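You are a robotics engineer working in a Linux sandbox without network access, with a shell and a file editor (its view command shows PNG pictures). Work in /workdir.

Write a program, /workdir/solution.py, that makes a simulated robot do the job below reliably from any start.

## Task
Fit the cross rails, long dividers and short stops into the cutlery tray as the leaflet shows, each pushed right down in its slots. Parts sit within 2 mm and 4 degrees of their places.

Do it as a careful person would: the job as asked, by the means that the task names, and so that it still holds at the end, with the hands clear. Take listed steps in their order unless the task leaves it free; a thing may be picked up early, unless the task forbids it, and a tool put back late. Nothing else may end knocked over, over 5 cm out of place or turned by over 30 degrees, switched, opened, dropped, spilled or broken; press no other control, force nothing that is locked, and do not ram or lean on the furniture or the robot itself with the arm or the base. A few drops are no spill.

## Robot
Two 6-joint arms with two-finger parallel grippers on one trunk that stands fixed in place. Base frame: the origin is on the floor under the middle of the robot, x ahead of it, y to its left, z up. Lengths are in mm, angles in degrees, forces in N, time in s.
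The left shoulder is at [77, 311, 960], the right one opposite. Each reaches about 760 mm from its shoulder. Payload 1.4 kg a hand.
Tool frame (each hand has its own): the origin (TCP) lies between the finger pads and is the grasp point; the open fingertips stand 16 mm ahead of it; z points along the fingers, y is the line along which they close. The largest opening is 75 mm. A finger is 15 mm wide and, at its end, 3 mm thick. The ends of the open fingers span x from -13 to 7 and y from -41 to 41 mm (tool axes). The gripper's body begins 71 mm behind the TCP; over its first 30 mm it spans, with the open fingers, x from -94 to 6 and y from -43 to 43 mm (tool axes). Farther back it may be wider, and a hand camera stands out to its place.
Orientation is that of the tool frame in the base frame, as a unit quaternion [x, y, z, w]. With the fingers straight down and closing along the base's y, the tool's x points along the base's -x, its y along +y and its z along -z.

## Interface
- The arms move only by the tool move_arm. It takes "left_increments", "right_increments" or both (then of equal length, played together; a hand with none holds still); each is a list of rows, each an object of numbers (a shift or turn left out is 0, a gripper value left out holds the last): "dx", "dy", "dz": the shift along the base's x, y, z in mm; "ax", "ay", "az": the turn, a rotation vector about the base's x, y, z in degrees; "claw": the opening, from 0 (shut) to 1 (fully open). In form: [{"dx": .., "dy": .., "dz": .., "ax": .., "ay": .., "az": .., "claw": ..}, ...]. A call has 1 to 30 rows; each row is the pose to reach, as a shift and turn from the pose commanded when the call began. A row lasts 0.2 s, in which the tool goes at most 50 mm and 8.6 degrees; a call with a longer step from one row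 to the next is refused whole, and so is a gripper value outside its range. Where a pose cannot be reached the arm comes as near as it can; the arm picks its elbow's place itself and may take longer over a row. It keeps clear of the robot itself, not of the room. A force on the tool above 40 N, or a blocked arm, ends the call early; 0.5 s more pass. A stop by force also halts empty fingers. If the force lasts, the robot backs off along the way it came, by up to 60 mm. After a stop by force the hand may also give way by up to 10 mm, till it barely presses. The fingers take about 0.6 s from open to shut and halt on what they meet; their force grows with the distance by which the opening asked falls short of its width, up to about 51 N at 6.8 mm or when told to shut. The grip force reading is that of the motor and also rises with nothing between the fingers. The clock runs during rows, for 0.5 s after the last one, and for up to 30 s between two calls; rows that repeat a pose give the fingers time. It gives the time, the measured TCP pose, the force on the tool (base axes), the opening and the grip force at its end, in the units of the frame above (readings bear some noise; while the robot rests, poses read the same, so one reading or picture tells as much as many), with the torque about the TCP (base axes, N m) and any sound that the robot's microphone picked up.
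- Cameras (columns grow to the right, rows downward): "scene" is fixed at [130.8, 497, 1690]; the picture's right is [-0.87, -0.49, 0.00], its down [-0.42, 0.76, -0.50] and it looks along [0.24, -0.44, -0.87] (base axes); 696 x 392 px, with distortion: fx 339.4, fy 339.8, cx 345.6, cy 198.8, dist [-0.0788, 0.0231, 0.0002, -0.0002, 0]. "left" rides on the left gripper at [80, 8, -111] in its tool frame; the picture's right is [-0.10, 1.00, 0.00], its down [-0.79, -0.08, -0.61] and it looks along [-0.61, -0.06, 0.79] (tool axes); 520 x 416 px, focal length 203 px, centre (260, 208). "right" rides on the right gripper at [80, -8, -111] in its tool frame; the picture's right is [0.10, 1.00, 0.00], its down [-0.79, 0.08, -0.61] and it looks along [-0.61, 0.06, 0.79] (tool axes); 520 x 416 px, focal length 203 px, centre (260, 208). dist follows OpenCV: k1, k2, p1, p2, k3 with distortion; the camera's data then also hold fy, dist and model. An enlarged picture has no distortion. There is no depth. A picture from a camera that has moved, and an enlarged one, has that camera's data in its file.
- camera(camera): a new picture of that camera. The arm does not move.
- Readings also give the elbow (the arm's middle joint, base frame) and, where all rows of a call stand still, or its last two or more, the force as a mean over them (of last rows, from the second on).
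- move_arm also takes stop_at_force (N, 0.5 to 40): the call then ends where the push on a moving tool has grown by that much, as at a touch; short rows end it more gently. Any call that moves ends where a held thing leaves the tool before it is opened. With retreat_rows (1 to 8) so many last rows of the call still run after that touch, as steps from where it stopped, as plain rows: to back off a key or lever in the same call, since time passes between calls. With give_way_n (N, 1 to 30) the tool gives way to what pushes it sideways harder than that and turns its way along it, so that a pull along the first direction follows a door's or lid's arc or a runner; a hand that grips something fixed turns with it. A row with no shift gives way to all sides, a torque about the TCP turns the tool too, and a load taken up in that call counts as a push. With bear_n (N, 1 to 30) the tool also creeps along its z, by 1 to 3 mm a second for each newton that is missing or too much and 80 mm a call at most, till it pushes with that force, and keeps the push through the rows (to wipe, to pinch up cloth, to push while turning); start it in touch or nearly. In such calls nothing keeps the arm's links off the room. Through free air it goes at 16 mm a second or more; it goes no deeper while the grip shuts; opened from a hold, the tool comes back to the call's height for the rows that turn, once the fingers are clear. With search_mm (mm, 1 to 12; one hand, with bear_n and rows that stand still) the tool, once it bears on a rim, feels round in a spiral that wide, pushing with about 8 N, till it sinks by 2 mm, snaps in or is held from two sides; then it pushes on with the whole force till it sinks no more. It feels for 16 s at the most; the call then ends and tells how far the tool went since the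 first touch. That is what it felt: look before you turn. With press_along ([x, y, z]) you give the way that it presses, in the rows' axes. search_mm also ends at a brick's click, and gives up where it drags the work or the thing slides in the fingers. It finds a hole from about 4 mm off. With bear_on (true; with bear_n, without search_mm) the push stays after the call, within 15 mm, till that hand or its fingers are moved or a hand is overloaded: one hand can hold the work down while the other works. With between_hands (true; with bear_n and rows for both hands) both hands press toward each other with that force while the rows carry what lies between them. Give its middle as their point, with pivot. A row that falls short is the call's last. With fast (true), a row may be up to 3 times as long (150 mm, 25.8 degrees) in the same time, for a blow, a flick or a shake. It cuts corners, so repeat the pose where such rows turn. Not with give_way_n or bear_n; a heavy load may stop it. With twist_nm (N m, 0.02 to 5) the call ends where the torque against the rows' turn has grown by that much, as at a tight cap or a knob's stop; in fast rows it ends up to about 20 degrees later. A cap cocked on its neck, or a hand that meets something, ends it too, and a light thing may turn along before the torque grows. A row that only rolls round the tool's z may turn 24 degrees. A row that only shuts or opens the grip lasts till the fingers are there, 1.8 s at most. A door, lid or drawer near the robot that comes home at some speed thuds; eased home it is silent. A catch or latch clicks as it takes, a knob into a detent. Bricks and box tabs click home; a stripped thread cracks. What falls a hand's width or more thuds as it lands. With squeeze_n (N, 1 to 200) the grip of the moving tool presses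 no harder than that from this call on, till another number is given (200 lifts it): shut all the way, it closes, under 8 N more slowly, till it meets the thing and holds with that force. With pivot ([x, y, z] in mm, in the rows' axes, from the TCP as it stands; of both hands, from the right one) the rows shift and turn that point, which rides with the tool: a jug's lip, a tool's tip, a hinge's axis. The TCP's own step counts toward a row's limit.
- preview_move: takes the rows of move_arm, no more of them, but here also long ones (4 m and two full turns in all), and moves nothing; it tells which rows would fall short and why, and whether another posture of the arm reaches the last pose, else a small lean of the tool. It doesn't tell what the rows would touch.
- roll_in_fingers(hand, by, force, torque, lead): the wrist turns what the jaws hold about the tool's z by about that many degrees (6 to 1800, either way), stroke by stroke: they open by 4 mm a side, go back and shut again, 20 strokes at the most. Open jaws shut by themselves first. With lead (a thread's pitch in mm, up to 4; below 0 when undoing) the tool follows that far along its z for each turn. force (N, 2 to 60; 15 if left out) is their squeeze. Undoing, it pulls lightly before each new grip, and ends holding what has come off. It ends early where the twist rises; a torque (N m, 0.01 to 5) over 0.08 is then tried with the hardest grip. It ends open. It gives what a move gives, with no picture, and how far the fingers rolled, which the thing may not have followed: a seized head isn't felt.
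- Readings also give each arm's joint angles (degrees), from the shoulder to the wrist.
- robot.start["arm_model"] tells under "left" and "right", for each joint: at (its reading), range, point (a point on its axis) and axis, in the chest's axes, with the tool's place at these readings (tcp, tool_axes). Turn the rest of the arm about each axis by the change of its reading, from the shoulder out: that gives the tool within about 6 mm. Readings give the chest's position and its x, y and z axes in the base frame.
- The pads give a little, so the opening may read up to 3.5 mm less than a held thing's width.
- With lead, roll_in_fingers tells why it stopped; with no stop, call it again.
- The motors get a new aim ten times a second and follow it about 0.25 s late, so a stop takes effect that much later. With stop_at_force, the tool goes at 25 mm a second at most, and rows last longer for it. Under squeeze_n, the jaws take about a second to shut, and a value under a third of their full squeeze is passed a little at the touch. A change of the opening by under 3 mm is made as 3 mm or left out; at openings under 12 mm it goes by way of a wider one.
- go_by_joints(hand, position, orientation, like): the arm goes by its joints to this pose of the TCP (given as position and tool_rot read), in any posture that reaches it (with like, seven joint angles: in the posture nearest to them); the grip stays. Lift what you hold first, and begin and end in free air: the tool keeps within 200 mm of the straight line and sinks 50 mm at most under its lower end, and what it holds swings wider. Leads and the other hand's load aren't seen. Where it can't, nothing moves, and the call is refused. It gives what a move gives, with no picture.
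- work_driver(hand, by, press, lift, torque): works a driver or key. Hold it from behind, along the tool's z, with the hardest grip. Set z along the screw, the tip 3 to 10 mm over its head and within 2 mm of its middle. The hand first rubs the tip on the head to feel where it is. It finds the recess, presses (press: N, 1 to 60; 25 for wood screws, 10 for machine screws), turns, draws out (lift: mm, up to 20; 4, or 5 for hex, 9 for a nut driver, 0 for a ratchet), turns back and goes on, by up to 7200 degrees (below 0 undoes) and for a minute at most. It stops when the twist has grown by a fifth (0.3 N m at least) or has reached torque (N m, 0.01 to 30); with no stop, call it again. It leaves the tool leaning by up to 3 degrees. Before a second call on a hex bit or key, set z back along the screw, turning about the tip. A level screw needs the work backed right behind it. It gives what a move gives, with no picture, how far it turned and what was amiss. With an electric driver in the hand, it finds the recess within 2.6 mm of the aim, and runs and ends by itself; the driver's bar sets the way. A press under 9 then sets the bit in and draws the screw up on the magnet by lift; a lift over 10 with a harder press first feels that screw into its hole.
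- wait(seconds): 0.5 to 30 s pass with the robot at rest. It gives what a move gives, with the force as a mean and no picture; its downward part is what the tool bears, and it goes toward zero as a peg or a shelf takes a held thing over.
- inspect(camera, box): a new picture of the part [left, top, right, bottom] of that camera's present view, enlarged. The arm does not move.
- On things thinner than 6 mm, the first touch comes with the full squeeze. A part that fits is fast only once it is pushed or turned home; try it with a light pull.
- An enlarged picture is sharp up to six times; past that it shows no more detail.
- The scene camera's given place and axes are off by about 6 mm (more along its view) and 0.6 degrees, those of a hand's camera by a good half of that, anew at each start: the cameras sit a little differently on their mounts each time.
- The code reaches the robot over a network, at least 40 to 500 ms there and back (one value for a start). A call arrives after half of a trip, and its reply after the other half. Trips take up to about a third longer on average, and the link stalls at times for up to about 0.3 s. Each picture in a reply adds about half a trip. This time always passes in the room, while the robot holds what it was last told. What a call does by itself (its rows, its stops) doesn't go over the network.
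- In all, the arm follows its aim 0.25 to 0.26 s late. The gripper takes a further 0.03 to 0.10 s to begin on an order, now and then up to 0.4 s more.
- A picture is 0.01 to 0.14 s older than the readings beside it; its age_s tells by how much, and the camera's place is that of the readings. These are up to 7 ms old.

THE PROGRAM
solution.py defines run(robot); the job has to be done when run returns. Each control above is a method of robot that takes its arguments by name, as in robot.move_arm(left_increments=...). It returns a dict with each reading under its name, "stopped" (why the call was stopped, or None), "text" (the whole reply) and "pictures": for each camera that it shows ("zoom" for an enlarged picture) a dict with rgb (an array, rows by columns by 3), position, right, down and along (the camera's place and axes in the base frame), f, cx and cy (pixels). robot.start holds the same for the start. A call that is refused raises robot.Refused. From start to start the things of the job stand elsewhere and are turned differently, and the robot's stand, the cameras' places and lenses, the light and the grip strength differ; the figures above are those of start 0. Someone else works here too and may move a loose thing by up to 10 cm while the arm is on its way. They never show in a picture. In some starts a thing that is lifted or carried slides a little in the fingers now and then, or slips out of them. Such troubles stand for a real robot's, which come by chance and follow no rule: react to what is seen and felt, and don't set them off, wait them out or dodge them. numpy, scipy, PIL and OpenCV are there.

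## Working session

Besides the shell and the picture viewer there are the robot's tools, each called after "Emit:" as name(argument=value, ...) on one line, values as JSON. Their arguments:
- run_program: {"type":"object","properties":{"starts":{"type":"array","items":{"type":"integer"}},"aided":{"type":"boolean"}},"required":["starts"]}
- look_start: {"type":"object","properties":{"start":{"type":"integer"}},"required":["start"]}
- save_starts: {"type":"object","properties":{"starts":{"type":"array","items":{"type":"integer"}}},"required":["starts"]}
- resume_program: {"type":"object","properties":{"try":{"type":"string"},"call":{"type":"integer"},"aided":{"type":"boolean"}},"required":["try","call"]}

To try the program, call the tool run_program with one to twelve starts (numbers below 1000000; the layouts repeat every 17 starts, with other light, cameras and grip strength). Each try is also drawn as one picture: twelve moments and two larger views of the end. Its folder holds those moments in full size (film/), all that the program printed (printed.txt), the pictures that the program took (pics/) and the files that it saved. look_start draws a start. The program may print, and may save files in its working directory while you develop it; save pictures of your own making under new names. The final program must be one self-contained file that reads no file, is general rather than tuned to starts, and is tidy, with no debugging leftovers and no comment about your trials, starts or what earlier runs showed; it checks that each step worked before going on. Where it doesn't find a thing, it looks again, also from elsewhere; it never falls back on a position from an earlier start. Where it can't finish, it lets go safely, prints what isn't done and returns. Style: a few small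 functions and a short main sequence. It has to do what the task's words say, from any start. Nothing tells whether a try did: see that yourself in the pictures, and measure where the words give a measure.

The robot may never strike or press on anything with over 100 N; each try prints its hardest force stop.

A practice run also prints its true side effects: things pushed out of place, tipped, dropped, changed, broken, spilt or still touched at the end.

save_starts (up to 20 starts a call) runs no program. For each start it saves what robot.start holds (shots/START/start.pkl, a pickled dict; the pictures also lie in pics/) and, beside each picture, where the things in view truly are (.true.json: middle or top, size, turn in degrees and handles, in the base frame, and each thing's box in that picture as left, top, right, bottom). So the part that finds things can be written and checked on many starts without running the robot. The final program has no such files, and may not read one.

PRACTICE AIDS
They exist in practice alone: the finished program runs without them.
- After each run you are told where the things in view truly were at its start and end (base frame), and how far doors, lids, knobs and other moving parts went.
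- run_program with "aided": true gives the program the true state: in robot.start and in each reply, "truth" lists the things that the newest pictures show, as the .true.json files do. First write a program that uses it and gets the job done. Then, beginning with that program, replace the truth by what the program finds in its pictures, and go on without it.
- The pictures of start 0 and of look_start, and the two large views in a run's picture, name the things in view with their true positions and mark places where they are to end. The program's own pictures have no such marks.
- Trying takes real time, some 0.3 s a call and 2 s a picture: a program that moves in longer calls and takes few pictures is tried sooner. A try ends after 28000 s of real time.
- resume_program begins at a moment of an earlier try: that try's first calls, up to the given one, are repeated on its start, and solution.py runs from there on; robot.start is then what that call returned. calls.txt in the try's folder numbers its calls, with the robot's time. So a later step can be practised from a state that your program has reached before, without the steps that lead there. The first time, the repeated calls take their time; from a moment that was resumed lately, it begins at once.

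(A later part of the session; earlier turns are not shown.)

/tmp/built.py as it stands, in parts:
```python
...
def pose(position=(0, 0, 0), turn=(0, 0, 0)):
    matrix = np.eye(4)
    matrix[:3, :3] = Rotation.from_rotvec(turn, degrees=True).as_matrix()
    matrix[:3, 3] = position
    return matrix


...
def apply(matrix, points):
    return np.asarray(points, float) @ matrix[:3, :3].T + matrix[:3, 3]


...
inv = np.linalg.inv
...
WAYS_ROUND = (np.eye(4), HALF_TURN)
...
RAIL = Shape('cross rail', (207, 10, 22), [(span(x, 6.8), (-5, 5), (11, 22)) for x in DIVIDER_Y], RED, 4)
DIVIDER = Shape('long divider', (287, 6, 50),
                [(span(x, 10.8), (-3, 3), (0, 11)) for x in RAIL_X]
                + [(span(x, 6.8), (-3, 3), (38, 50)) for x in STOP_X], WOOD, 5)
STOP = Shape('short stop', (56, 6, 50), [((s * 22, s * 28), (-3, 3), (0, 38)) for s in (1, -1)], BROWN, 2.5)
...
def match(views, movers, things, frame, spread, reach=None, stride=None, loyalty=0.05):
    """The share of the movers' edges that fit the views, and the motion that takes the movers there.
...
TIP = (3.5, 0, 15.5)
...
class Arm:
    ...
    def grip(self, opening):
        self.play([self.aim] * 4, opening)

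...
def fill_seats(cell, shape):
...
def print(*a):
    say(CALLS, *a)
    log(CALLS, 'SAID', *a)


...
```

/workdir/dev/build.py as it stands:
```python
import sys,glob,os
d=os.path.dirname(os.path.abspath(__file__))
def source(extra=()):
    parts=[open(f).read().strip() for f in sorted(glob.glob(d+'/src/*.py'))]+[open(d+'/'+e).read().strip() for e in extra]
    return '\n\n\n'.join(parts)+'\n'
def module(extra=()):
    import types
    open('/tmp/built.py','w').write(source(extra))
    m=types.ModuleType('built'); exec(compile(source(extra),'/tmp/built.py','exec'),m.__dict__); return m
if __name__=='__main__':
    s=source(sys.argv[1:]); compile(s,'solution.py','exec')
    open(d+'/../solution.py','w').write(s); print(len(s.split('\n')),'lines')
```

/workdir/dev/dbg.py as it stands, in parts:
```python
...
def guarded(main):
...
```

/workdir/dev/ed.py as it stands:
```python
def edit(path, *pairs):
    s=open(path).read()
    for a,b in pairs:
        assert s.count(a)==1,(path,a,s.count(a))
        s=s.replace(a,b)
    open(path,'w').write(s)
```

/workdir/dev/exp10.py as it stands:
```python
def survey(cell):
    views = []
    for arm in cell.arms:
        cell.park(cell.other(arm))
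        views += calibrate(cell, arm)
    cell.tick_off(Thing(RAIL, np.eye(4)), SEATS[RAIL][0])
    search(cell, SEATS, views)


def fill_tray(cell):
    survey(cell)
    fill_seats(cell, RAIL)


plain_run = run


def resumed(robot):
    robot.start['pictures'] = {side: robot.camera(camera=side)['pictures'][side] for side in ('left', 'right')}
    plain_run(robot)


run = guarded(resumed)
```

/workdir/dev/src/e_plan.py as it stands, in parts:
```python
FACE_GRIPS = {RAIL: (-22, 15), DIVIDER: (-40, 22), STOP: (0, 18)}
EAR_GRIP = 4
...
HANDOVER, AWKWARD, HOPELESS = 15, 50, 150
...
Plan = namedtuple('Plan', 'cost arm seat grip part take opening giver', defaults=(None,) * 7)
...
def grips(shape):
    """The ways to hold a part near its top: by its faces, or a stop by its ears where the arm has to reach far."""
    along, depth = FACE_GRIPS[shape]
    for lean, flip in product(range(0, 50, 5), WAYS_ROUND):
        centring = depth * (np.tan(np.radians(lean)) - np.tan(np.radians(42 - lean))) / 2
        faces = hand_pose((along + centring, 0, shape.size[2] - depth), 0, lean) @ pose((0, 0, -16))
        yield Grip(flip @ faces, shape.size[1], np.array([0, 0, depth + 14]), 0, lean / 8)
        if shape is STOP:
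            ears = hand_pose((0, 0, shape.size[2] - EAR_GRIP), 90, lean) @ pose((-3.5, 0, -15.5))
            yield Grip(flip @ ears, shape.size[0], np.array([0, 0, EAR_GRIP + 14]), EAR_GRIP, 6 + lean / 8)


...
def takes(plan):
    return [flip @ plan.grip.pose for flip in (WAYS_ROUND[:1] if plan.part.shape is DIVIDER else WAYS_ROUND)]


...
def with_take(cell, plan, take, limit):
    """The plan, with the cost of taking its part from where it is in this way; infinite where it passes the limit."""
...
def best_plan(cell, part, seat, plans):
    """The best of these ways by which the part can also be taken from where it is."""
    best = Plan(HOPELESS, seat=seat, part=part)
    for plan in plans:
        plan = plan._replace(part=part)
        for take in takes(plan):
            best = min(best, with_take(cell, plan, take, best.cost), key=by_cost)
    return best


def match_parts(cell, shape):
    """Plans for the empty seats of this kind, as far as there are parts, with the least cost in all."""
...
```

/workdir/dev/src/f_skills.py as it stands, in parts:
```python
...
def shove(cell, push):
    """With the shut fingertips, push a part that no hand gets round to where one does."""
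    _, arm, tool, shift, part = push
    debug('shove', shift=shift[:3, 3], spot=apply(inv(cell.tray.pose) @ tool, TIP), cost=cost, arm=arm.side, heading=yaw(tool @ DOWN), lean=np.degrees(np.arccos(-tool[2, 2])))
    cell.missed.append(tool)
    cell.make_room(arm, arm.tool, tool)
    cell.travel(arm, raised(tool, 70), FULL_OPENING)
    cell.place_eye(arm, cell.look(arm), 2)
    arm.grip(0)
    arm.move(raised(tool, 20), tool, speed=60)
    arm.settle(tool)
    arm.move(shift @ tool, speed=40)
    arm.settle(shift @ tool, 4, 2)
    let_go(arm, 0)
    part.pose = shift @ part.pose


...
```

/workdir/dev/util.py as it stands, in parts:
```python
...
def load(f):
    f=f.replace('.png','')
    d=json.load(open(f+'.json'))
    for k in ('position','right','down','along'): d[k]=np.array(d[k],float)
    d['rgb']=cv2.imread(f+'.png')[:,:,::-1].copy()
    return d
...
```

View /tmp/m.png

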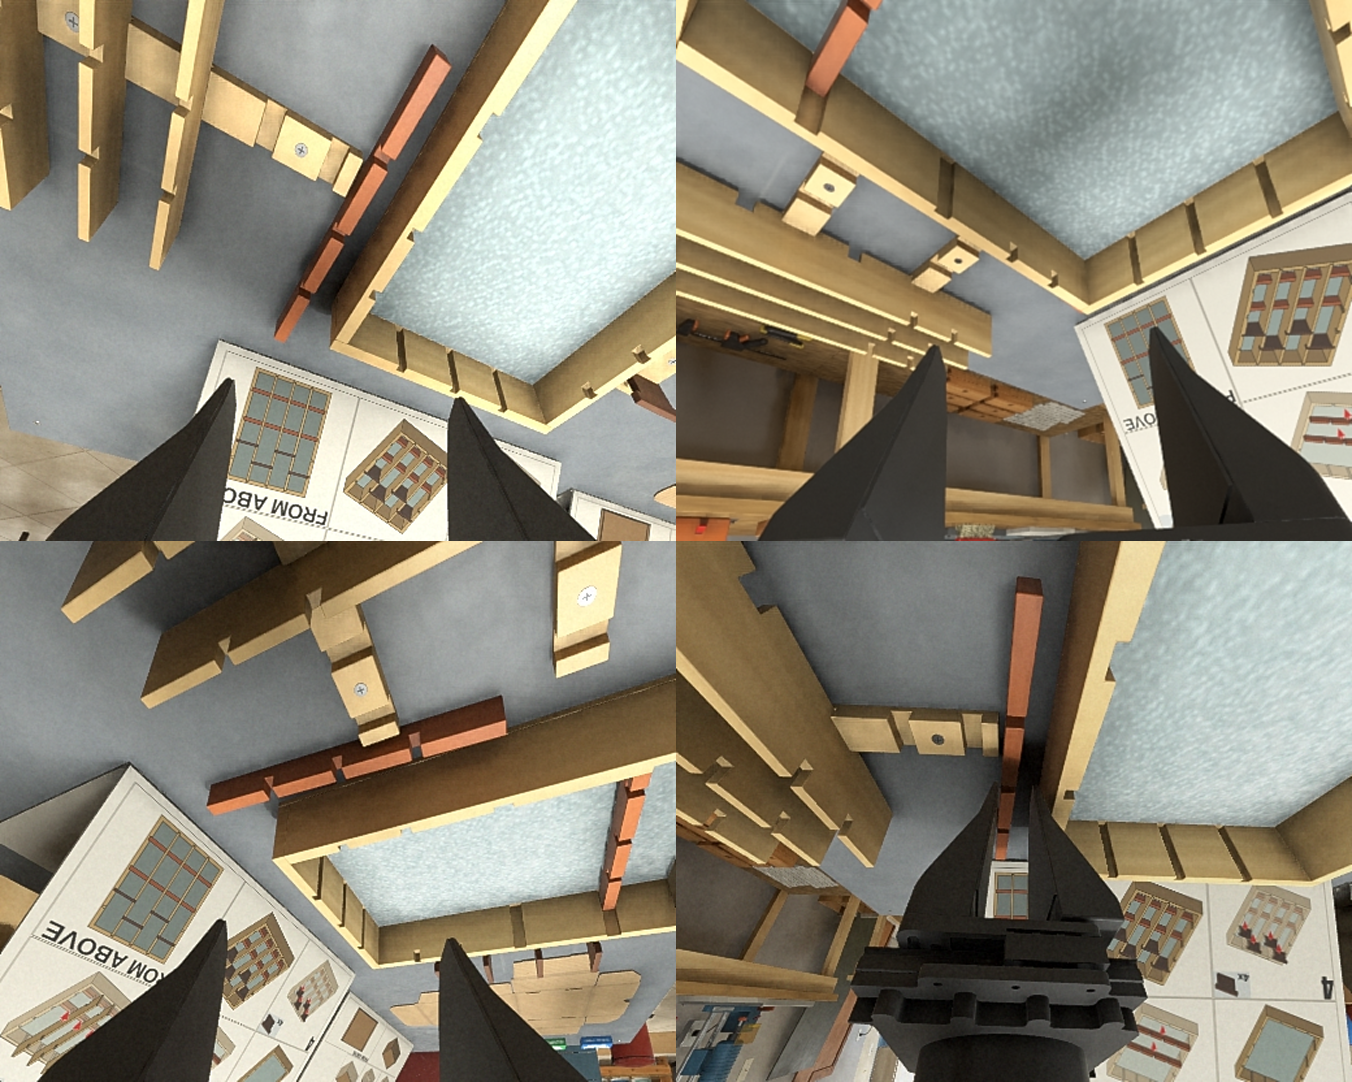

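```bash
cd /workdir; python3 - <<'E'
import json,glob,re
import numpy as np
for d in sorted(glob.glob('shots/*'),key=lambda s:int(s.split('/')[-1])):
    n=int(d.split('/')[-1])
    seen={}
    for f in glob.glob(d+'/pics/*.true.json'):
        t=json.load(open(f)); t=t['things'] if isinstance(t,dict) else t
        for x in t:
            if x['name'] in('cutlery tray','cross rail','long divider','short stop'):
                seen[(x['name'],tuple(np.round(x['centre'])))]=x
    odd=[(k,round(v['yaw']),v.get('tilt')) for k,v in seen.items() if k[0]!='cutlery tray' and int(k[1][2]) not in (756,770)]
    tray=[(k[1],round(v['yaw'])) for k,v in seen.items() if k[0]=='cutlery tray']
    print(n,n%17,len(seen),[(tuple(map(int,a)),b) for a,b in tray],[(k[0],tuple(map(int,k[1])),y,t) for k,y,t in odd])
E
```

```text
0 0 10 [((545, 35, 768), -90)] []
1 1 10 [((345, -165, 768), -90)] [('long divider', (385, -504, 765), -89, 0)]
2 2 10 [((445, 35, 768), -90)] [('long divider', (450, -307, 765), -91, 0)]
3 3 10 [((445, 35, 768), -90)] [('long divider', (443, -303, 765), -93, 0)]
4 4 10 [((545, 35, 768), -90)] [('long divider', (514, -312, 765), -92, 0)]
5 5 10 [((445, 35, 768), -90)] [('long divider', (434, -307, 765), -87, 0)]
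6 6 10 [((393, -185, 768), -91)] [('long divider', (353, -507, 765), -90, 0)]
7 7 10 [((545, 35, 768), -90)] []
8 8 10 [((445, 35, 768), -90)] []
9 9 10 [((345, -165, 768), -90)] [('long divider', (386, -504, 765), -91, 0)]
10 10 10 [((445, 35, 768), -90)] [('long divider', (462, -307, 765), -90, 0)]
11 11 10 [((445, 35, 768), -90)] []
12 12 10 [((345, -165, 768), -90)] [('long divider', (384, -501, 765), -86, 0)]
13 13 10 [((396, 163, 768), -45)] []
14 14 10 [((545, 35, 768), -90)] [('long divider', (547, -304, 765), -90, 0)]
15 15 10 [((445, 35, 768), -90)] [('long divider', (554, -301, 765), -88, 0)]
16 16 10 [((445, 35, 768), -90)] [('cross rail', (496, -96, 751), -1, 0)]
17 0 10 [((545, 35, 768), -90)] []
18 1 10 [((345, -165, 768), -90)] [('long divider', (385, -504, 765), -89, 0)]
19 2 10 [((445, 35, 768), -90)] [('long divider', (450, -307, 765), -91, 0)]
20 3 10 [((445, 35, 768), -90)] [('long divider', (443, -303, 765), -93, 0)]
21 4 10 [((545, 35, 768), -90)] [('long divider', (514, -312, 765), -92, 0)]
22 5 10 [((445, 35, 768), -90)] [('long divider', (434, -307, 765), -87, 0)]
23 6 10 [((393, -185, 768), -91)] [('long divider', (353, -507, 765), -90, 0)]
24 7 10 [((545, 35, 768), -90)] []
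25 8 10 [((445, 35, 768), -90)] []
26 9 10 [((345, -165, 768), -90)] [('long divider', (386, -504, 765), -91, 0)]
27 10 10 [((445, 35, 768), -90)] [('long divider', (462, -307, 765), -90, 0)]
28 11 10 [((445, 35, 768), -90)] []
29 12 10 [((345, -165, 768), -90)] [('long divider', (384, -501, 765), -86, 0)]
30 13 10 [((396, 163, 768), -45)] []
31 14 10 [((545, 35, 768), -90)] [('long divider', (547, -304, 765), -90, 0)]
32 15 10 [((445, 35, 768), -90)] [('long divider', (554, -301, 765), -88, 0)]
33 16 10 [((445, 35, 768), -90)] [('cross rail', (496, -96, 751), -1, 0)]
34 0 10 [((545, 35, 768), -90)] []
35 1 10 [((345, -165, 768), -90)] [('long divider', (385, -504, 765), -89, 0)]
36 2 10 [((445, 35, 768), -90)] [('long divider', (450, -307, 765), -91, 0)]
37 3 10 [((445, 35, 768), -90)] [('long divider', (443, -303, 765), -93, 0)]
38 4 10 [((545, 35, 768), -90)] [('long divider', (514, -312, 765), -92, 0)]
39 5 10 [((445, 35, 768), -90)] [('long divider', (434, -308, 765), -87, 0)]
40 6 10 [((393, -185, 768), -91)] [('long divider', (353, -507, 765), -90, 0)]
41 7 10 [((545, 35, 768), -90)] []
42 8 10 [((445, 35, 768), -90)] []
43 9 10 [((345, -165, 768), -90)] [('long divider', (386, -504, 765), -91, 0)]
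44 10 10 [((445, 35, 768), -90)] [('long divider', (462, -307, 765), -90, 0)]
45 11 10 [((445, 35, 768), -90)] []
46 12 10 [((345, -165, 768), -90)] [('long divider', (384, -501, 765), -86, 0)]
47 13 10 [((396, 163, 768), -45)] []
48 14 10 [((545, 35, 768), -90)] [('long divider', (547, -304, 765), -90, 0)]
49 15 10 [((445, 35, 768), -90)] [('long divider', (554, -301, 765), -88, 0)]
50 16 10 [((445, 35, 768), -90)] [('cross rail', (496, -96, 751), -1, 0)]
51 0 10 [((545, 35, 768), -90)] []
52 1 10 [((345, -165, 768), -90)] [('long divider', (385, -504, 765), -89, 0)]
53 2 10 [((445, 35, 768), -90)] [('long divider', (450, -307, 765), -91, 0)]
54 3 10 [((445, 35, 768), -90)] [('long divider', (443, -303, 765), -93, 0)]
55 4 10 [((545, 35, 768), -90)] [('long divider', (514, -312, 765), -92, 0)]
56 5 10 [((445, 35, 768), -90)] [('long divider', (434, -308, 765), -87, 0)]
```

```bash
cd /workdir/runs; for d in *_start{16,33,101,203,220,237,254}; do [ -d $d ] && { echo "== $d: $(cat $d/printed.txt | tr '\n' '|' | cut -c1-250)"; [ -f $d/log.txt ] && grep -E "===== name=cross|blocked|shove" $d/log.txt | cut -c1-200 | head -6; }; done
```

```text
== 013_start16: 
== 016_start33: [26] [('cross rail', [1.0, -196.0, 3.0, 0.0]), ('cross rail', [52.0, -131.0, -2.0, -0.0]), ('long divider', [1.0, -236.0, 3.0, 0.0]), ('long divider', [1.0, -277.0, 2.0, 0.0]), ('long divider', [2.0, -319.0, 1.0, 0.0]), ('short stop', [-83.0, 172.0, 
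== 023_start101: [424] All nine parts are seated.|
[26] ===== name=cross rail arm=right cost=0.01 seat=[-90.   0.] width=10.0 lean=0.0 giver=0
[64] ===== name=cross rail arm=right cost=53.99 seat=[-10.   0.] width=10.0 lean=15.0 giver=0
== 026_start203: [421] All nine parts are seated.|
[26] ===== name=cross rail arm=right cost=0.0 seat=[-90.   0.] width=10.0 lean=0.0 giver=0
[75] ===== name=cross rail arm=right cost=48.18 seat=[-10.   0.] width=10.0 lean=15.0 giver=0
== 027_start220: All nine parts are seated.|
== 031_start254: Trying again: the hand does not get to a cross rail.|Trying again: the hand does not get to a cross rail.|Trying again: the hand does not get to a cross rail.|Trying again: the hand does not get to a cross rail.|Trying again: the hand does not get to
== 032_start254: [77] Trying again: the hand does not get to a cross rail.|[448] All nine parts are seated.|
[26] ===== name=cross rail arm=right cost=0.0 seat=[-90.   0.] width=10.0 lean=0.0 giver=0
[67] ===== name=cross rail arm=right cost=29.52 seat=[-10.   0.] width=10.0 lean=5.0 giver=0
[77] blocked miss=[ -1.5  -8.9 -47.3  -0.8   0.5  -0.1] F=[-2.2  1.  21.6] opening=18.0 take=[-28.4   0.   22.9   0.  175.    0. ] tip=[-30.5   0.    7.2] err=[ 0.6  0.1 -0.9 -0.2  0.1  0.9]
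[91] ===== name=cross rail arm=right cost=48.87 seat=[-10.   0.] width=10.0 lean=5.0 giver=0
== 033_start254: {'right_position': [507.4, -99.4, 770.4], 'right_tool_rot': [0.003, 0.997, 0.007, 0.083], 'right_wrist_force': [-0.5, 0.1, 1.4], 'right_moment': [-0.06, -0.01, -0.04], 'right_gripper_width': 18.4, 'right_grasp_force': 0.0, 'right_joint angles': [23.1
== 036_start254: [39] Trying again: the hand does not get to a cross rail.|[64] Trying again: the hand does not get to a cross rail.|[89] Trying again: the hand does not get to a cross rail.|[104] Stopped: name 'cost' is not defined.|[106] Not fitted: 1 cross rail, 3
[28] ===== name=cross rail arm=right cost=35.21 seat=[-10.   0.] width=10.0 lean=15.0 giver=0
[39] blocked miss=[-0.4 -0.7 -7.5  0.  -0.1 -0.1] F=[-0.3 -0.6  7.1] opening=18.0 take=[-27.9   0.   22.4   0.  165.    0. ] tip=[-27.3   0.    6.6] err=[-0.9 -1.1 -0.2 -0.1  0.  -0.2]
[54] ===== name=cross rail arm=right cost=53.89 seat=[-10.   0.] width=10.0 lean=15.0 giver=0
[64] blocked miss=[-2.1 -0.4 -7.8  0.1  0.6 -0.1] F=[-0.3 -0.7  8.1] opening=18.0 take=[-27.9   0.   22.4   0.  165.    0. ] tip=[-27.3   0.    6.6] err=[-0.7 -1.5 -0.3  1.4  0.  -0.2]
[79] ===== name=cross rail arm=right cost=70.54 seat=[-10.   0.] width=10.0 lean=15.0 giver=0
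[89] blocked miss=[-1.8 -0.6 -7.7 -0.1  0.5 -0.1] F=[-2.3 -1.   9. ] opening=18.0 take=[-27.9   0.   22.4   0.  165.    0. ] tip=[-27.3   0.    6.6] err=[-0.2 -1.9 -0.1  2.   0.  -0.2]
```

```bash
cd /workdir/dev; cat plans.py; cat data.py; python3 - <<'E'
from ed import edit
edit('src/f_skills.py',("spot=apply(inv(cell.tray.pose) @ tool, TIP), cost=cost,","spot=apply(inv(cell.tray.pose) @ tool, TIP), cost=push.cost,"))
E
time python3 plans.py > /tmp/plans_before.txt 2>&1; head -30 /tmp/plans_before.txt
```

```text
import sys,time; sys.path.insert(0,'/workdir/dev')
import build,sim,numpy as np
V=build.module(['dbg.py'])
for i in map(int,sys.argv[1:]):
    r=sim.Fake(V,i); cell=V.Cell(r)
    cell.tray=[t for t in r.things if t.shape is V.TRAY][0]; cell.loose=[t for t in r.things if t.shape is not V.TRAY]
    print('start',i,cell.tray.pose[:2,3],round(V.yaw(cell.tray.pose)),end=': ')
    for shape in (V.RAIL,V.DIVIDER,V.STOP):
        if shape is V.STOP and V.too_far(cell,shape): print('PULL',end=' '); cell.move_tray(V.pose(-45*cell.ahead[:3,0]))
        while cell.empty(shape) and any(p.shape is shape for p in cell.loose):
            p=V.next_plan(cell,shape)
            if p.arm is None: print('none'); break
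            tool=p.part.pose@p.take
            print('%s%s%.0f%s(t%.0f)'%(shape.name.split()[1][0],p.arm.side[0].upper(),p.cost,'e'*int(p.grip.width>20)+'H'*bool(p.giver),min(99,V.trunk_room(tool),V.trunk_room(cell.tray.pose@p.seat@p.grip.pose))),end=' ')
            cell.loose.remove(p.part); cell.tick_off(p.part,p.seat)
    print(flush=True)
import pickle,glob,json,re,numpy as np,cv2
def pics(run):
    return sorted(glob.glob(run+'/pics/*.png'))
def load(V,run,n):
    """the view of debug picture n, with its things"""
    D=load.cache.get(run) or load.cache.setdefault(run,pickle.load(open(run+'/dump.pkl','rb')))
    d=D[n]
    calls=[int(l.split()[0]) for l in open(run+'/calls.txt') if l.split()[-1] in('camera','inspect')]
    f=pics(run)[calls.index(d['call'])+len(pics(run))-len(calls)]
    j=json.load(open(f[:-4]+'.json'))
    rgb=cv2.imread(f)[:,:,::-1]
    v=V.View(dict(rgb=rgb,f=j['f'],cx=j['cx'],cy=j['cy']),d['eye'])
    v.free=np.unpackbits(d['free'])[:v.free.size].reshape(v.free.shape).copy()
    S={s.name:s for s in (V.TRAY,V.RAIL,V.DIVIDER,V.STOP)}
    things=[V.Thing(S[n],p) for n,p in d['things']]
    return v,things,[things[i] for i in d['movers']]
load.cache={}
real	0m0.445s
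user	0m0.565s
sys	0m0.052s
```

```bash
cd /workdir/dev; nproc; python3 - <<'E'
from ed import edit
edit('plans.py',("print('%s%s%.0f%s(t%.0f)'%(","print('%s%s%.0f%s(t%.0f)%s'%("),("p.seat@p.grip.pose))),end=' ')","p.seat@p.grip.pose)),'*'*int(p.grip.cost>=12 and p.grip.width<20)),end=' ')"))
E
time (seq 0 16 | xargs -P 6 -n1 python3 plans.py 2>&1 | sort -k2 -n > /tmp/plans_before.txt); cat /tmp/plans_before.txt
python3 - <<'E'
from ed import edit
edit('src/e_plan.py',
("FACE_GRIPS = {RAIL: (-22, 15), DIVIDER: (-40, 22), STOP: (0, 18)}","FACE_GRIPS = {RAIL: ((-22, 26), 15), DIVIDER: ((-40, 8), 22), STOP: ((0,), 18)}"),
("""    along, depth = FACE_GRIPS[shape]
    for lean, flip in product(range(0, 50, 5), WAYS_ROUND):
""","""    spots, depth = FACE_GRIPS[shape]
    for along, lean, flip in product(spots, range(0, 50, 5), WAYS_ROUND):
"""),
("np.array([0, 0, depth + 14]), 0, lean / 8)","np.array([0, 0, depth + 14]), 0, lean / 8 + (along - spots[0]) / 4)"))
E
time (seq 0 16 | xargs -P 6 -n1 python3 plans.py 2>&1 | sort -k2 -n > /tmp/plans_after.txt); cat /tmp/plans_after.txt
```

```text
2
start 0 [545.  35.] 0: rR3(t99) rR14(t99) dR8(t99) dR5(t99) dR4(t99) PULL sL14e(t99) sL10e(t99) sL14e(t99) sL16e(t99) 
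start 1 [ 345. -165.] 0: rR0(t21) rR0(t62) dR0(t58) dR0(t58) dR0(t59) sR0(t35) sR0(t88) sR0(t99) sR0(t99) 
start 2 [445.  35.] 0: rR0(t99) rR2(t99) dR4(t85) dR2(t99) dR1(t99) sL7(t99) sL4(t99) sL11e(t84) sR4(t99) 
start 3 [445.  35.] 0: rR0(t99) rR2(t99) dR4(t85) dR2(t99) dR1(t99) sL7(t99) sL4(t99) sL11e(t84) sR4(t99) 
start 4 [545.  35.] 0: rR3(t99) rR14(t99) dR8(t99) dR5(t99) dR4(t99) PULL sL13e(t99) sL10e(t99) sL14e(t99) sL16e(t99) 
start 5 [445.  35.] 0: rR0(t99) rR2(t99) dR4(t85) dR2(t99) dR1(t99) sL7(t99) sL4(t99) sL11e(t84) sR4(t99) 
start 6 [ 393. -185.] -1: rR0(t62) rR4(t62) dR0(t58) dR0(t58) dR0(t61) sR2(t99) sR0(t35) sR0(t88) sR0(t99) 
start 7 [545.  35.] 0: rR4(t99) rR14(t99) dR8(t99) dR5(t99) dR4(t99) PULL sL14e(t99) sL10e(t99) sL14e(t99) sL16e(t99) 
start 8 [445.  35.] 0: rR0(t99) rR2(t99) dR4(t85) dR2(t99) dR1(t99) sL7(t99) sL4(t99) sL11e(t84) sR4(t99) 
start 9 [ 345. -165.] 0: rR0(t21) rR0(t49) dR0(t58) dR0(t58) dR0(t59) sR0(t35) sR0(t88) sR0(t99) sR0(t99) 
start 10 [445.  35.] 0: rR0(t99) rR2(t99) dR4(t85) dR2(t99) dR1(t99) sL7(t99) sL4(t99) sL11e(t84) sR4(t99) 
start 11 [445.  35.] 0: rR0(t99) rR2(t99) dR4(t85) dR2(t99) dR1(t99) sL7(t99) sL4(t99) sL11e(t84) sR4(t99) 
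start 12 [ 345. -165.] 0: rR0(t21) rR0(t62) dR0(t58) dR0(t58) dR0(t59) sR0(t35) sR0(t88) sR0(t99) sR0(t99) 
start 13 [396. 163.] 45: rR4(t90) rL1(t99) dR4(t44) dR3(t87) dR3(t99) sL0(t34) sL6e(t9) sL0(t66) sL1(t78) 
start 14 [545.  35.] 0: rR4(t99) rR14(t99) dR8(t99) dR5(t99) dR4(t99) PULL sL13e(t99) sL10e(t99) sL14e(t99) sL16e(t99) 
start 15 [445.  35.] 0: rR0(t99) rR2(t99) dR4(t85) dR2(t99) dR1(t99) sL7(t99) sL4(t99) sL11e(t84) sR4(t99) 
start 16 [445.  35.] 0: rR0(t99) rR52(t99) dR4(t85) dR2(t99) dR1(t99) sL7(t99) sL4(t99) sL11e(t84) sR4(t99) 
start 0 [545.  35.] 0: rR3(t99) rR14(t99) dR8(t99) dR5(t99) dR4(t99) PULL sL14e(t99) sL10e(t99) sL14e(t99) sL16e(t99) 
start 1 [ 345. -165.] 0: rR0(t21) rR0(t62) dR0(t58) dR0(t58) dR0(t59) sR0(t35) sR0(t88) sR0(t99) sR0(t99) 
start 2 [445.  35.] 0: rR0(t99) rR2(t99) dR4(t85) dR2(t99) dR1(t99) sL7(t99) sL4(t99) sL11e(t84) sR4(t99) 
start 3 [445.  35.] 0: rR0(t99) rR2(t99) dR4(t85) dR2(t99) dR1(t99) sL7(t99) sL4(t99) sL11e(t84) sR4(t99) 
start 4 [545.  35.] 0: rR3(t99) rR14(t99) dR8(t99) dR5(t99) dR4(t99) PULL sL13e(t99) sL10e(t99) sL14e(t99) sL16e(t99) 
start 5 [445.  35.] 0: rR0(t99) rR2(t99) dR4(t85) dR2(t99) dR1(t99) sL7(t99) sL4(t99) sL11e(t84) sR4(t99) 
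start 6 [ 393. -185.] -1: rR0(t62) rR4(t62) dR0(t58) dR0(t58) dR0(t61) sR2(t99) sR0(t35) sR0(t88) sR0(t99) 
start 7 [545.  35.] 0: rR4(t99) rR14(t99) dR8(t99) dR5(t99) dR4(t99) PULL sL14e(t99) sL10e(t99) sL14e(t99) sL16e(t99) 
start 8 [445.  35.] 0: rR0(t99) rR2(t99) dR4(t85) dR2(t99) dR1(t99) sL7(t99) sL4(t99) sL11e(t84) sR4(t99) 
start 9 [ 345. -165.] 0: rR0(t21) rR0(t49) dR0(t58) dR0(t58) dR0(t59) sR0(t35) sR0(t88) sR0(t99) sR0(t99) 
start 10 [445.  35.] 0: rR0(t99) rR2(t99) dR4(t85) dR2(t99) dR1(t99) sL7(t99) sL4(t99) sL11e(t84) sR4(t99) 
start 11 [445.  35.] 0: rR0(t99) rR2(t99) dR4(t85) dR2(t99) dR1(t99) sL7(t99) sL4(t99) sL11e(t84) sR4(t99) 
start 12 [ 345. -165.] 0: rR0(t21) rR0(t62) dR0(t58) dR0(t58) dR0(t59) sR0(t35) sR0(t88) sR0(t99) sR0(t99) 
start 13 [396. 163.] 45: rR4(t90) rL1(t99) dR4(t44) dR3(t87) dR3(t99) sL0(t34) sL6e(t9) sL0(t66) sL1(t78) 
start 14 [545.  35.] 0: rR4(t99) rR14(t99) dR8(t99) dR5(t99) dR4(t99) PULL sL13e(t99) sL10e(t99) sL14e(t99) sL16e(t99) 
start 15 [445.  35.] 0: rR0(t99) rR2(t99) dR4(t85) dR2(t99) dR1(t99) sL7(t99) sL4(t99) sL11e(t84) sR4(t99) 
start 16 [445.  35.] 0: rR45(t99)* rR2(t99) dR4(t85) dR2(t99) dR1(t99) sL7(t99) sL4(t99) sL11e(t84) sR4(t99) 
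real	1m2.497s
user	2m0.849s
sys	0m0.800s

real	1m17.772s
user	2m31.414s
sys	0m0.774s
```

```bash
cd /workdir/dev; python3 - <<'E'
from ed import edit
edit('src/e_plan.py',
('''    """The best of these ways by which the part can also be taken from where it is."""
    best = Plan(HOPELESS, seat=seat, part=part)
    for plan in plans:
        plan = plan._replace(part=part)
        for take in takes(plan):
            best = min(best, with_take(cell, plan, take, best.cost), key=by_cost)
    return best
''','''    """The best of these ways by which the part can also be taken from where it is.

    The hand may roll away from a wall beside a rail, which the pads then tip to match."""
    best, axis = Plan(HOPELESS, seat=seat, part=part), pose((0, 0, part.shape.size[2] * 2 / 3))
    for roll, plan in product((0, -14, 14) if part.shape is RAIL else (0,), plans):
        plan, rolled = plan._replace(part=part, cost=plan.cost + abs(roll)), axis @ pose(turn=(roll, 0, 0)) @ inv(axis)
        for take in takes(plan):
            best = min(best, with_take(cell, plan, rolled @ take, best.cost), key=by_cost)
    return best
'''))
edit('plans.py',("'*'*int(p.grip.cost>=12 and p.grip.width<20))","'*'*int(p.grip.cost>=12 and p.grip.width<20)+('~%d'%p.opening)*int(abs(p.take[2,1])>.1))"))
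E
time (seq 0 16 | xargs -P 2 -n1 python3 plans.py 2>&1 | sort -k2 -n > /tmp/plans_after.txt); diff /tmp/plans_before.txt /tmp/plans_after.txt; python3 build.py dbg.py exp10.py
```

```text
17c17
< start 16 [445.  35.] 0: rR0(t99) rR52(t99) dR4(t85) dR2(t99) dR1(t99) sL7(t99) sL4(t99) sL11e(t84) sR4(t99) 
---
> start 16 [445.  35.] 0: rR16(t99)~24 rR2(t99) dR4(t85) dR2(t99) dR1(t99) sL7(t99) sL4(t99) sL11e(t84) sR4(t99) 
1839 lines
real	1m9.004s
user	2m9.642s
sys	0m0.684s
```

Emit:
resume_program(try="031_start254", call=132, aided=true)

```text
start 254: the program ran to its end; ended at 569 s after 93 calls; force stops 0; side effects: none; picture: runs/037_start254/film.png
truly, at the start (base frame, mm): cutlery tray middle [445.0, 35.0, 768.0], turned -90.0 degrees; cross rail middle [496.0, -96.0, 751.0], turned -1.0 degrees; cross rail middle [445.0, -160.0, 756.0], turned 0.0 degrees; long divider middle [445.0, -200.0, 770.0], turned -90.0 degrees; long divider middle [445.0, -240.0, 770.0], turned -90.0 degrees; long divider middle [445.0, -280.0, 770.0], turned -90.0 degrees; short stop middle [363.0, 207.0, 770.0], turned -90.0 degrees; short stop middle [418.0, 207.0, 770.0], turned -90.0 degrees; short stop middle [473.0, 207.0, 770.0], turned -90.0 degrees; short stop middle [528.0, 207.0, 770.0], turned -90.0 degrees; brown mailer right front ear middle [309.0, 410.0, 741.0], turned to -0.0 degrees (shut 90.0, open 0.0); brown mailer front wall middle [308.0, 520.0, 741.0], turned to 0.0 degrees (shut 90.0, open 0.0); brown mailer middle [395.0, 520.0, 741.0], turned -90.0 degrees; brown mailer right outer wall middle [395.0, 401.0, 741.0], turned to -0.0 degrees (shut 90.0, open 0.0); brown mailer right wall top middle [395.0, 367.0, 741.0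], turned to 0.0 degrees (shut 90.0, open 0.0); brown mailer left front ear middle [309.0, 630.0, 741.0], turned to -0.0 degrees (shut 90.0, open 0.0)
truly, at the end (base frame, mm): cutlery tray middle [445.0, 35.0, 768.0], turned -90.0 degrees; cross rail middle [435.0, 34.0, 757.0], turned 90.0 degrees; cross rail middle [354.0, 34.0, 757.0], turned 90.0 degrees; long divider middle [445.0, -200.0, 770.0], turned -90.0 degrees; long divider middle [445.0, -240.0, 770.0], turned -90.0 degrees; long divider middle [445.0, -280.0, 770.0], turned -90.0 degrees; short stop middle [363.0, 207.0, 770.0], turned -90.0 degrees; short stop middle [418.0, 207.0, 770.0], turned -90.0 degrees; short stop middle [473.0, 207.0, 770.0], turned -90.0 degrees; short stop middle [528.0, 207.0, 770.0], turned -90.0 degrees; brown mailer right front ear middle [309.0, 410.0, 741.0], turned to -0.0 degrees (shut 90.0, open 0.0); brown mailer front wall middle [308.0, 520.0, 741.0], turned to 0.0 degrees (shut 90.0, open 0.0); brown mailer right outer wall middle [395.0, 401.0, 741.0], turned to -0.0 degrees (shut 90.0, open 0.0); brown mailer right wall top middle [395.0, 367.0, 741.0], turned to 0.0 degrees (shut 90.0, open 0.0); brown mailer right inner wall middle [395.0, 334.0, 741.0], turned to 0.0 degrees (shut 90.0, open 0.0); brown mailer middle [395.0, 520.0, 741.0], turned -90.0 degrees
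truly, parts that move: brown mailer right front ear turns from 90 (shut) to 0 (open) degrees: -0 at the start, -0 to -0 on the way, -0 at the end; brown mailer front wall turns from 90 (shut) to 0 (open) degrees: 0 at the start, 0 to 0 on the way, 0 at the end; brown mailer right outer wall turns from 90 (shut) to 0 (open) degrees: -0 at the start, -0 to -0 on the way, -0 at the end; brown mailer right wall top turns from 90 (shut) to 0 (open) degrees: 0 at the start, 0 to 0 on the way, 0 at the end; brown mailer left front ear turns from 90 (shut) to 0 (open) degrees: -0 at the start, -0 to -0 on the way, -0 at the end; brown mailer right inner wall turns from 90 (shut) to 0 (open) degrees: 0 at the start, 0 to 0 on the way, 0 at the end; brown mailer right back ear turns from 90 (shut) to 0 (open) degrees: 0 at the start, 0 to 0 on the way, 0 at the end; brown mailer right lid wing turns from 90 (shut) to 0 (open) degrees: 0 at the start, 0 to 0 on the way, 0 at the end
[39] Trying again: the hand does not get to a cross rail.
[93] Not fitted: 3 long divider, 4 short stop
```

```bash
cd /workdir/runs/037_start254; grep -n -E "=====|blocked|SAID|shove|shut|stayed|NOTE|state" log.txt | cut -c1-260
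```

```text
126:[28] ===== name=cross rail arm=right cost=19.19 seat=[-10.   0.] width=10.0 lean=15.0 giver=0
131:[39] blocked miss=[ -0.1  -1.1 -10.3  -0.5  -0.2   0. ] F=[-2.8 -1.1 11.3] opening=24.0 take=[-27.9  -1.9  22.2   2.6 163.9  20.1] tip=[-27.3   2.    6.8] err=[-0.9 -1.   0.1 -0.2  0.1 -0.4]
132:[39] SAID Trying again: the hand does not get to a cross rail.
171:[54] stayed share=0.91 best=0.9
175:[54] ===== name=cross rail arm=right cost=33.6 seat=[-10.   0.] width=10.0 lean=25.0 giver=0
180:[63] shut miss=[-0.5  0.9 -0.3  0.2 -0.1 -0.1] w=9.0
186:[69] state x=-4.91 y=[-4.4 -5.8] h=[73.7 73. ] F=[-0.6 -1.5 -0.1] slip=[ 0.3  0.1 -2.2  0.1  0.3 -0.1] err=[ 0.1 -1.1 -0.6  0. ]
191:[73] state x=1.26 y=[ 0.5 -0.7] h=[54.6 55.8] F=[0.6 0.3 1. ] slip=[ 0.3  0.2 -2.4  0.   0.3 -0.1] err=[ 0.2 -0.1 -0.8  0. ]
197:[77] state x=1.12 y=[-0.2 -0.2] h=[47.2 48.2] F=[-1.2 -2.2  1.6] slip=[ 0.3  0.2 -2.2  0.   0.3 -0.1] err=[ 0.1 -0.3 -0.3  1. ]
203:[81] state x=-0.16 y=[-0.2 -0.5] h=[29.7 35. ] F=[-3.2 -0.3 -0.5] slip=[ 0.2  0.4 -1.9 -0.   0.3 -0.1] err=[ 0.6 -0.4 -0.6  2. ]
209:[84] state x=0.16 y=[-0.7 -0.2] h=[0.3 2.5] F=[-0.8  0.2  1.3] slip=[ 0.   0.6 -1.6 -0.1  0.2 -0.1] err=[ 1.  -0.6 -0.6  1. ]
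215:[90] state x=0.02 y=[-0.6 -0.1] h=[-0.3 -0.3] home=0.87 err=[ 1.  -0.4 -0.3  0. ]
216:[93] SAID Not fitted: 3 long divider, 4 short stop
```

```bash
cd /workdir/dev; cat > exp11.py <<'E'
def fill_tray(cell):
    survey(cell)
    fill_seats(cell, RAIL)


run = guarded(run)
E
python3 build.py dbg.py exp11.py; python3 -c "print([n for n in range(1000,1140) if n%17==16])"
```

```text
1822 lines
[1002, 1019, 1036, 1053, 1070, 1087, 1104, 1121, 1138]
```

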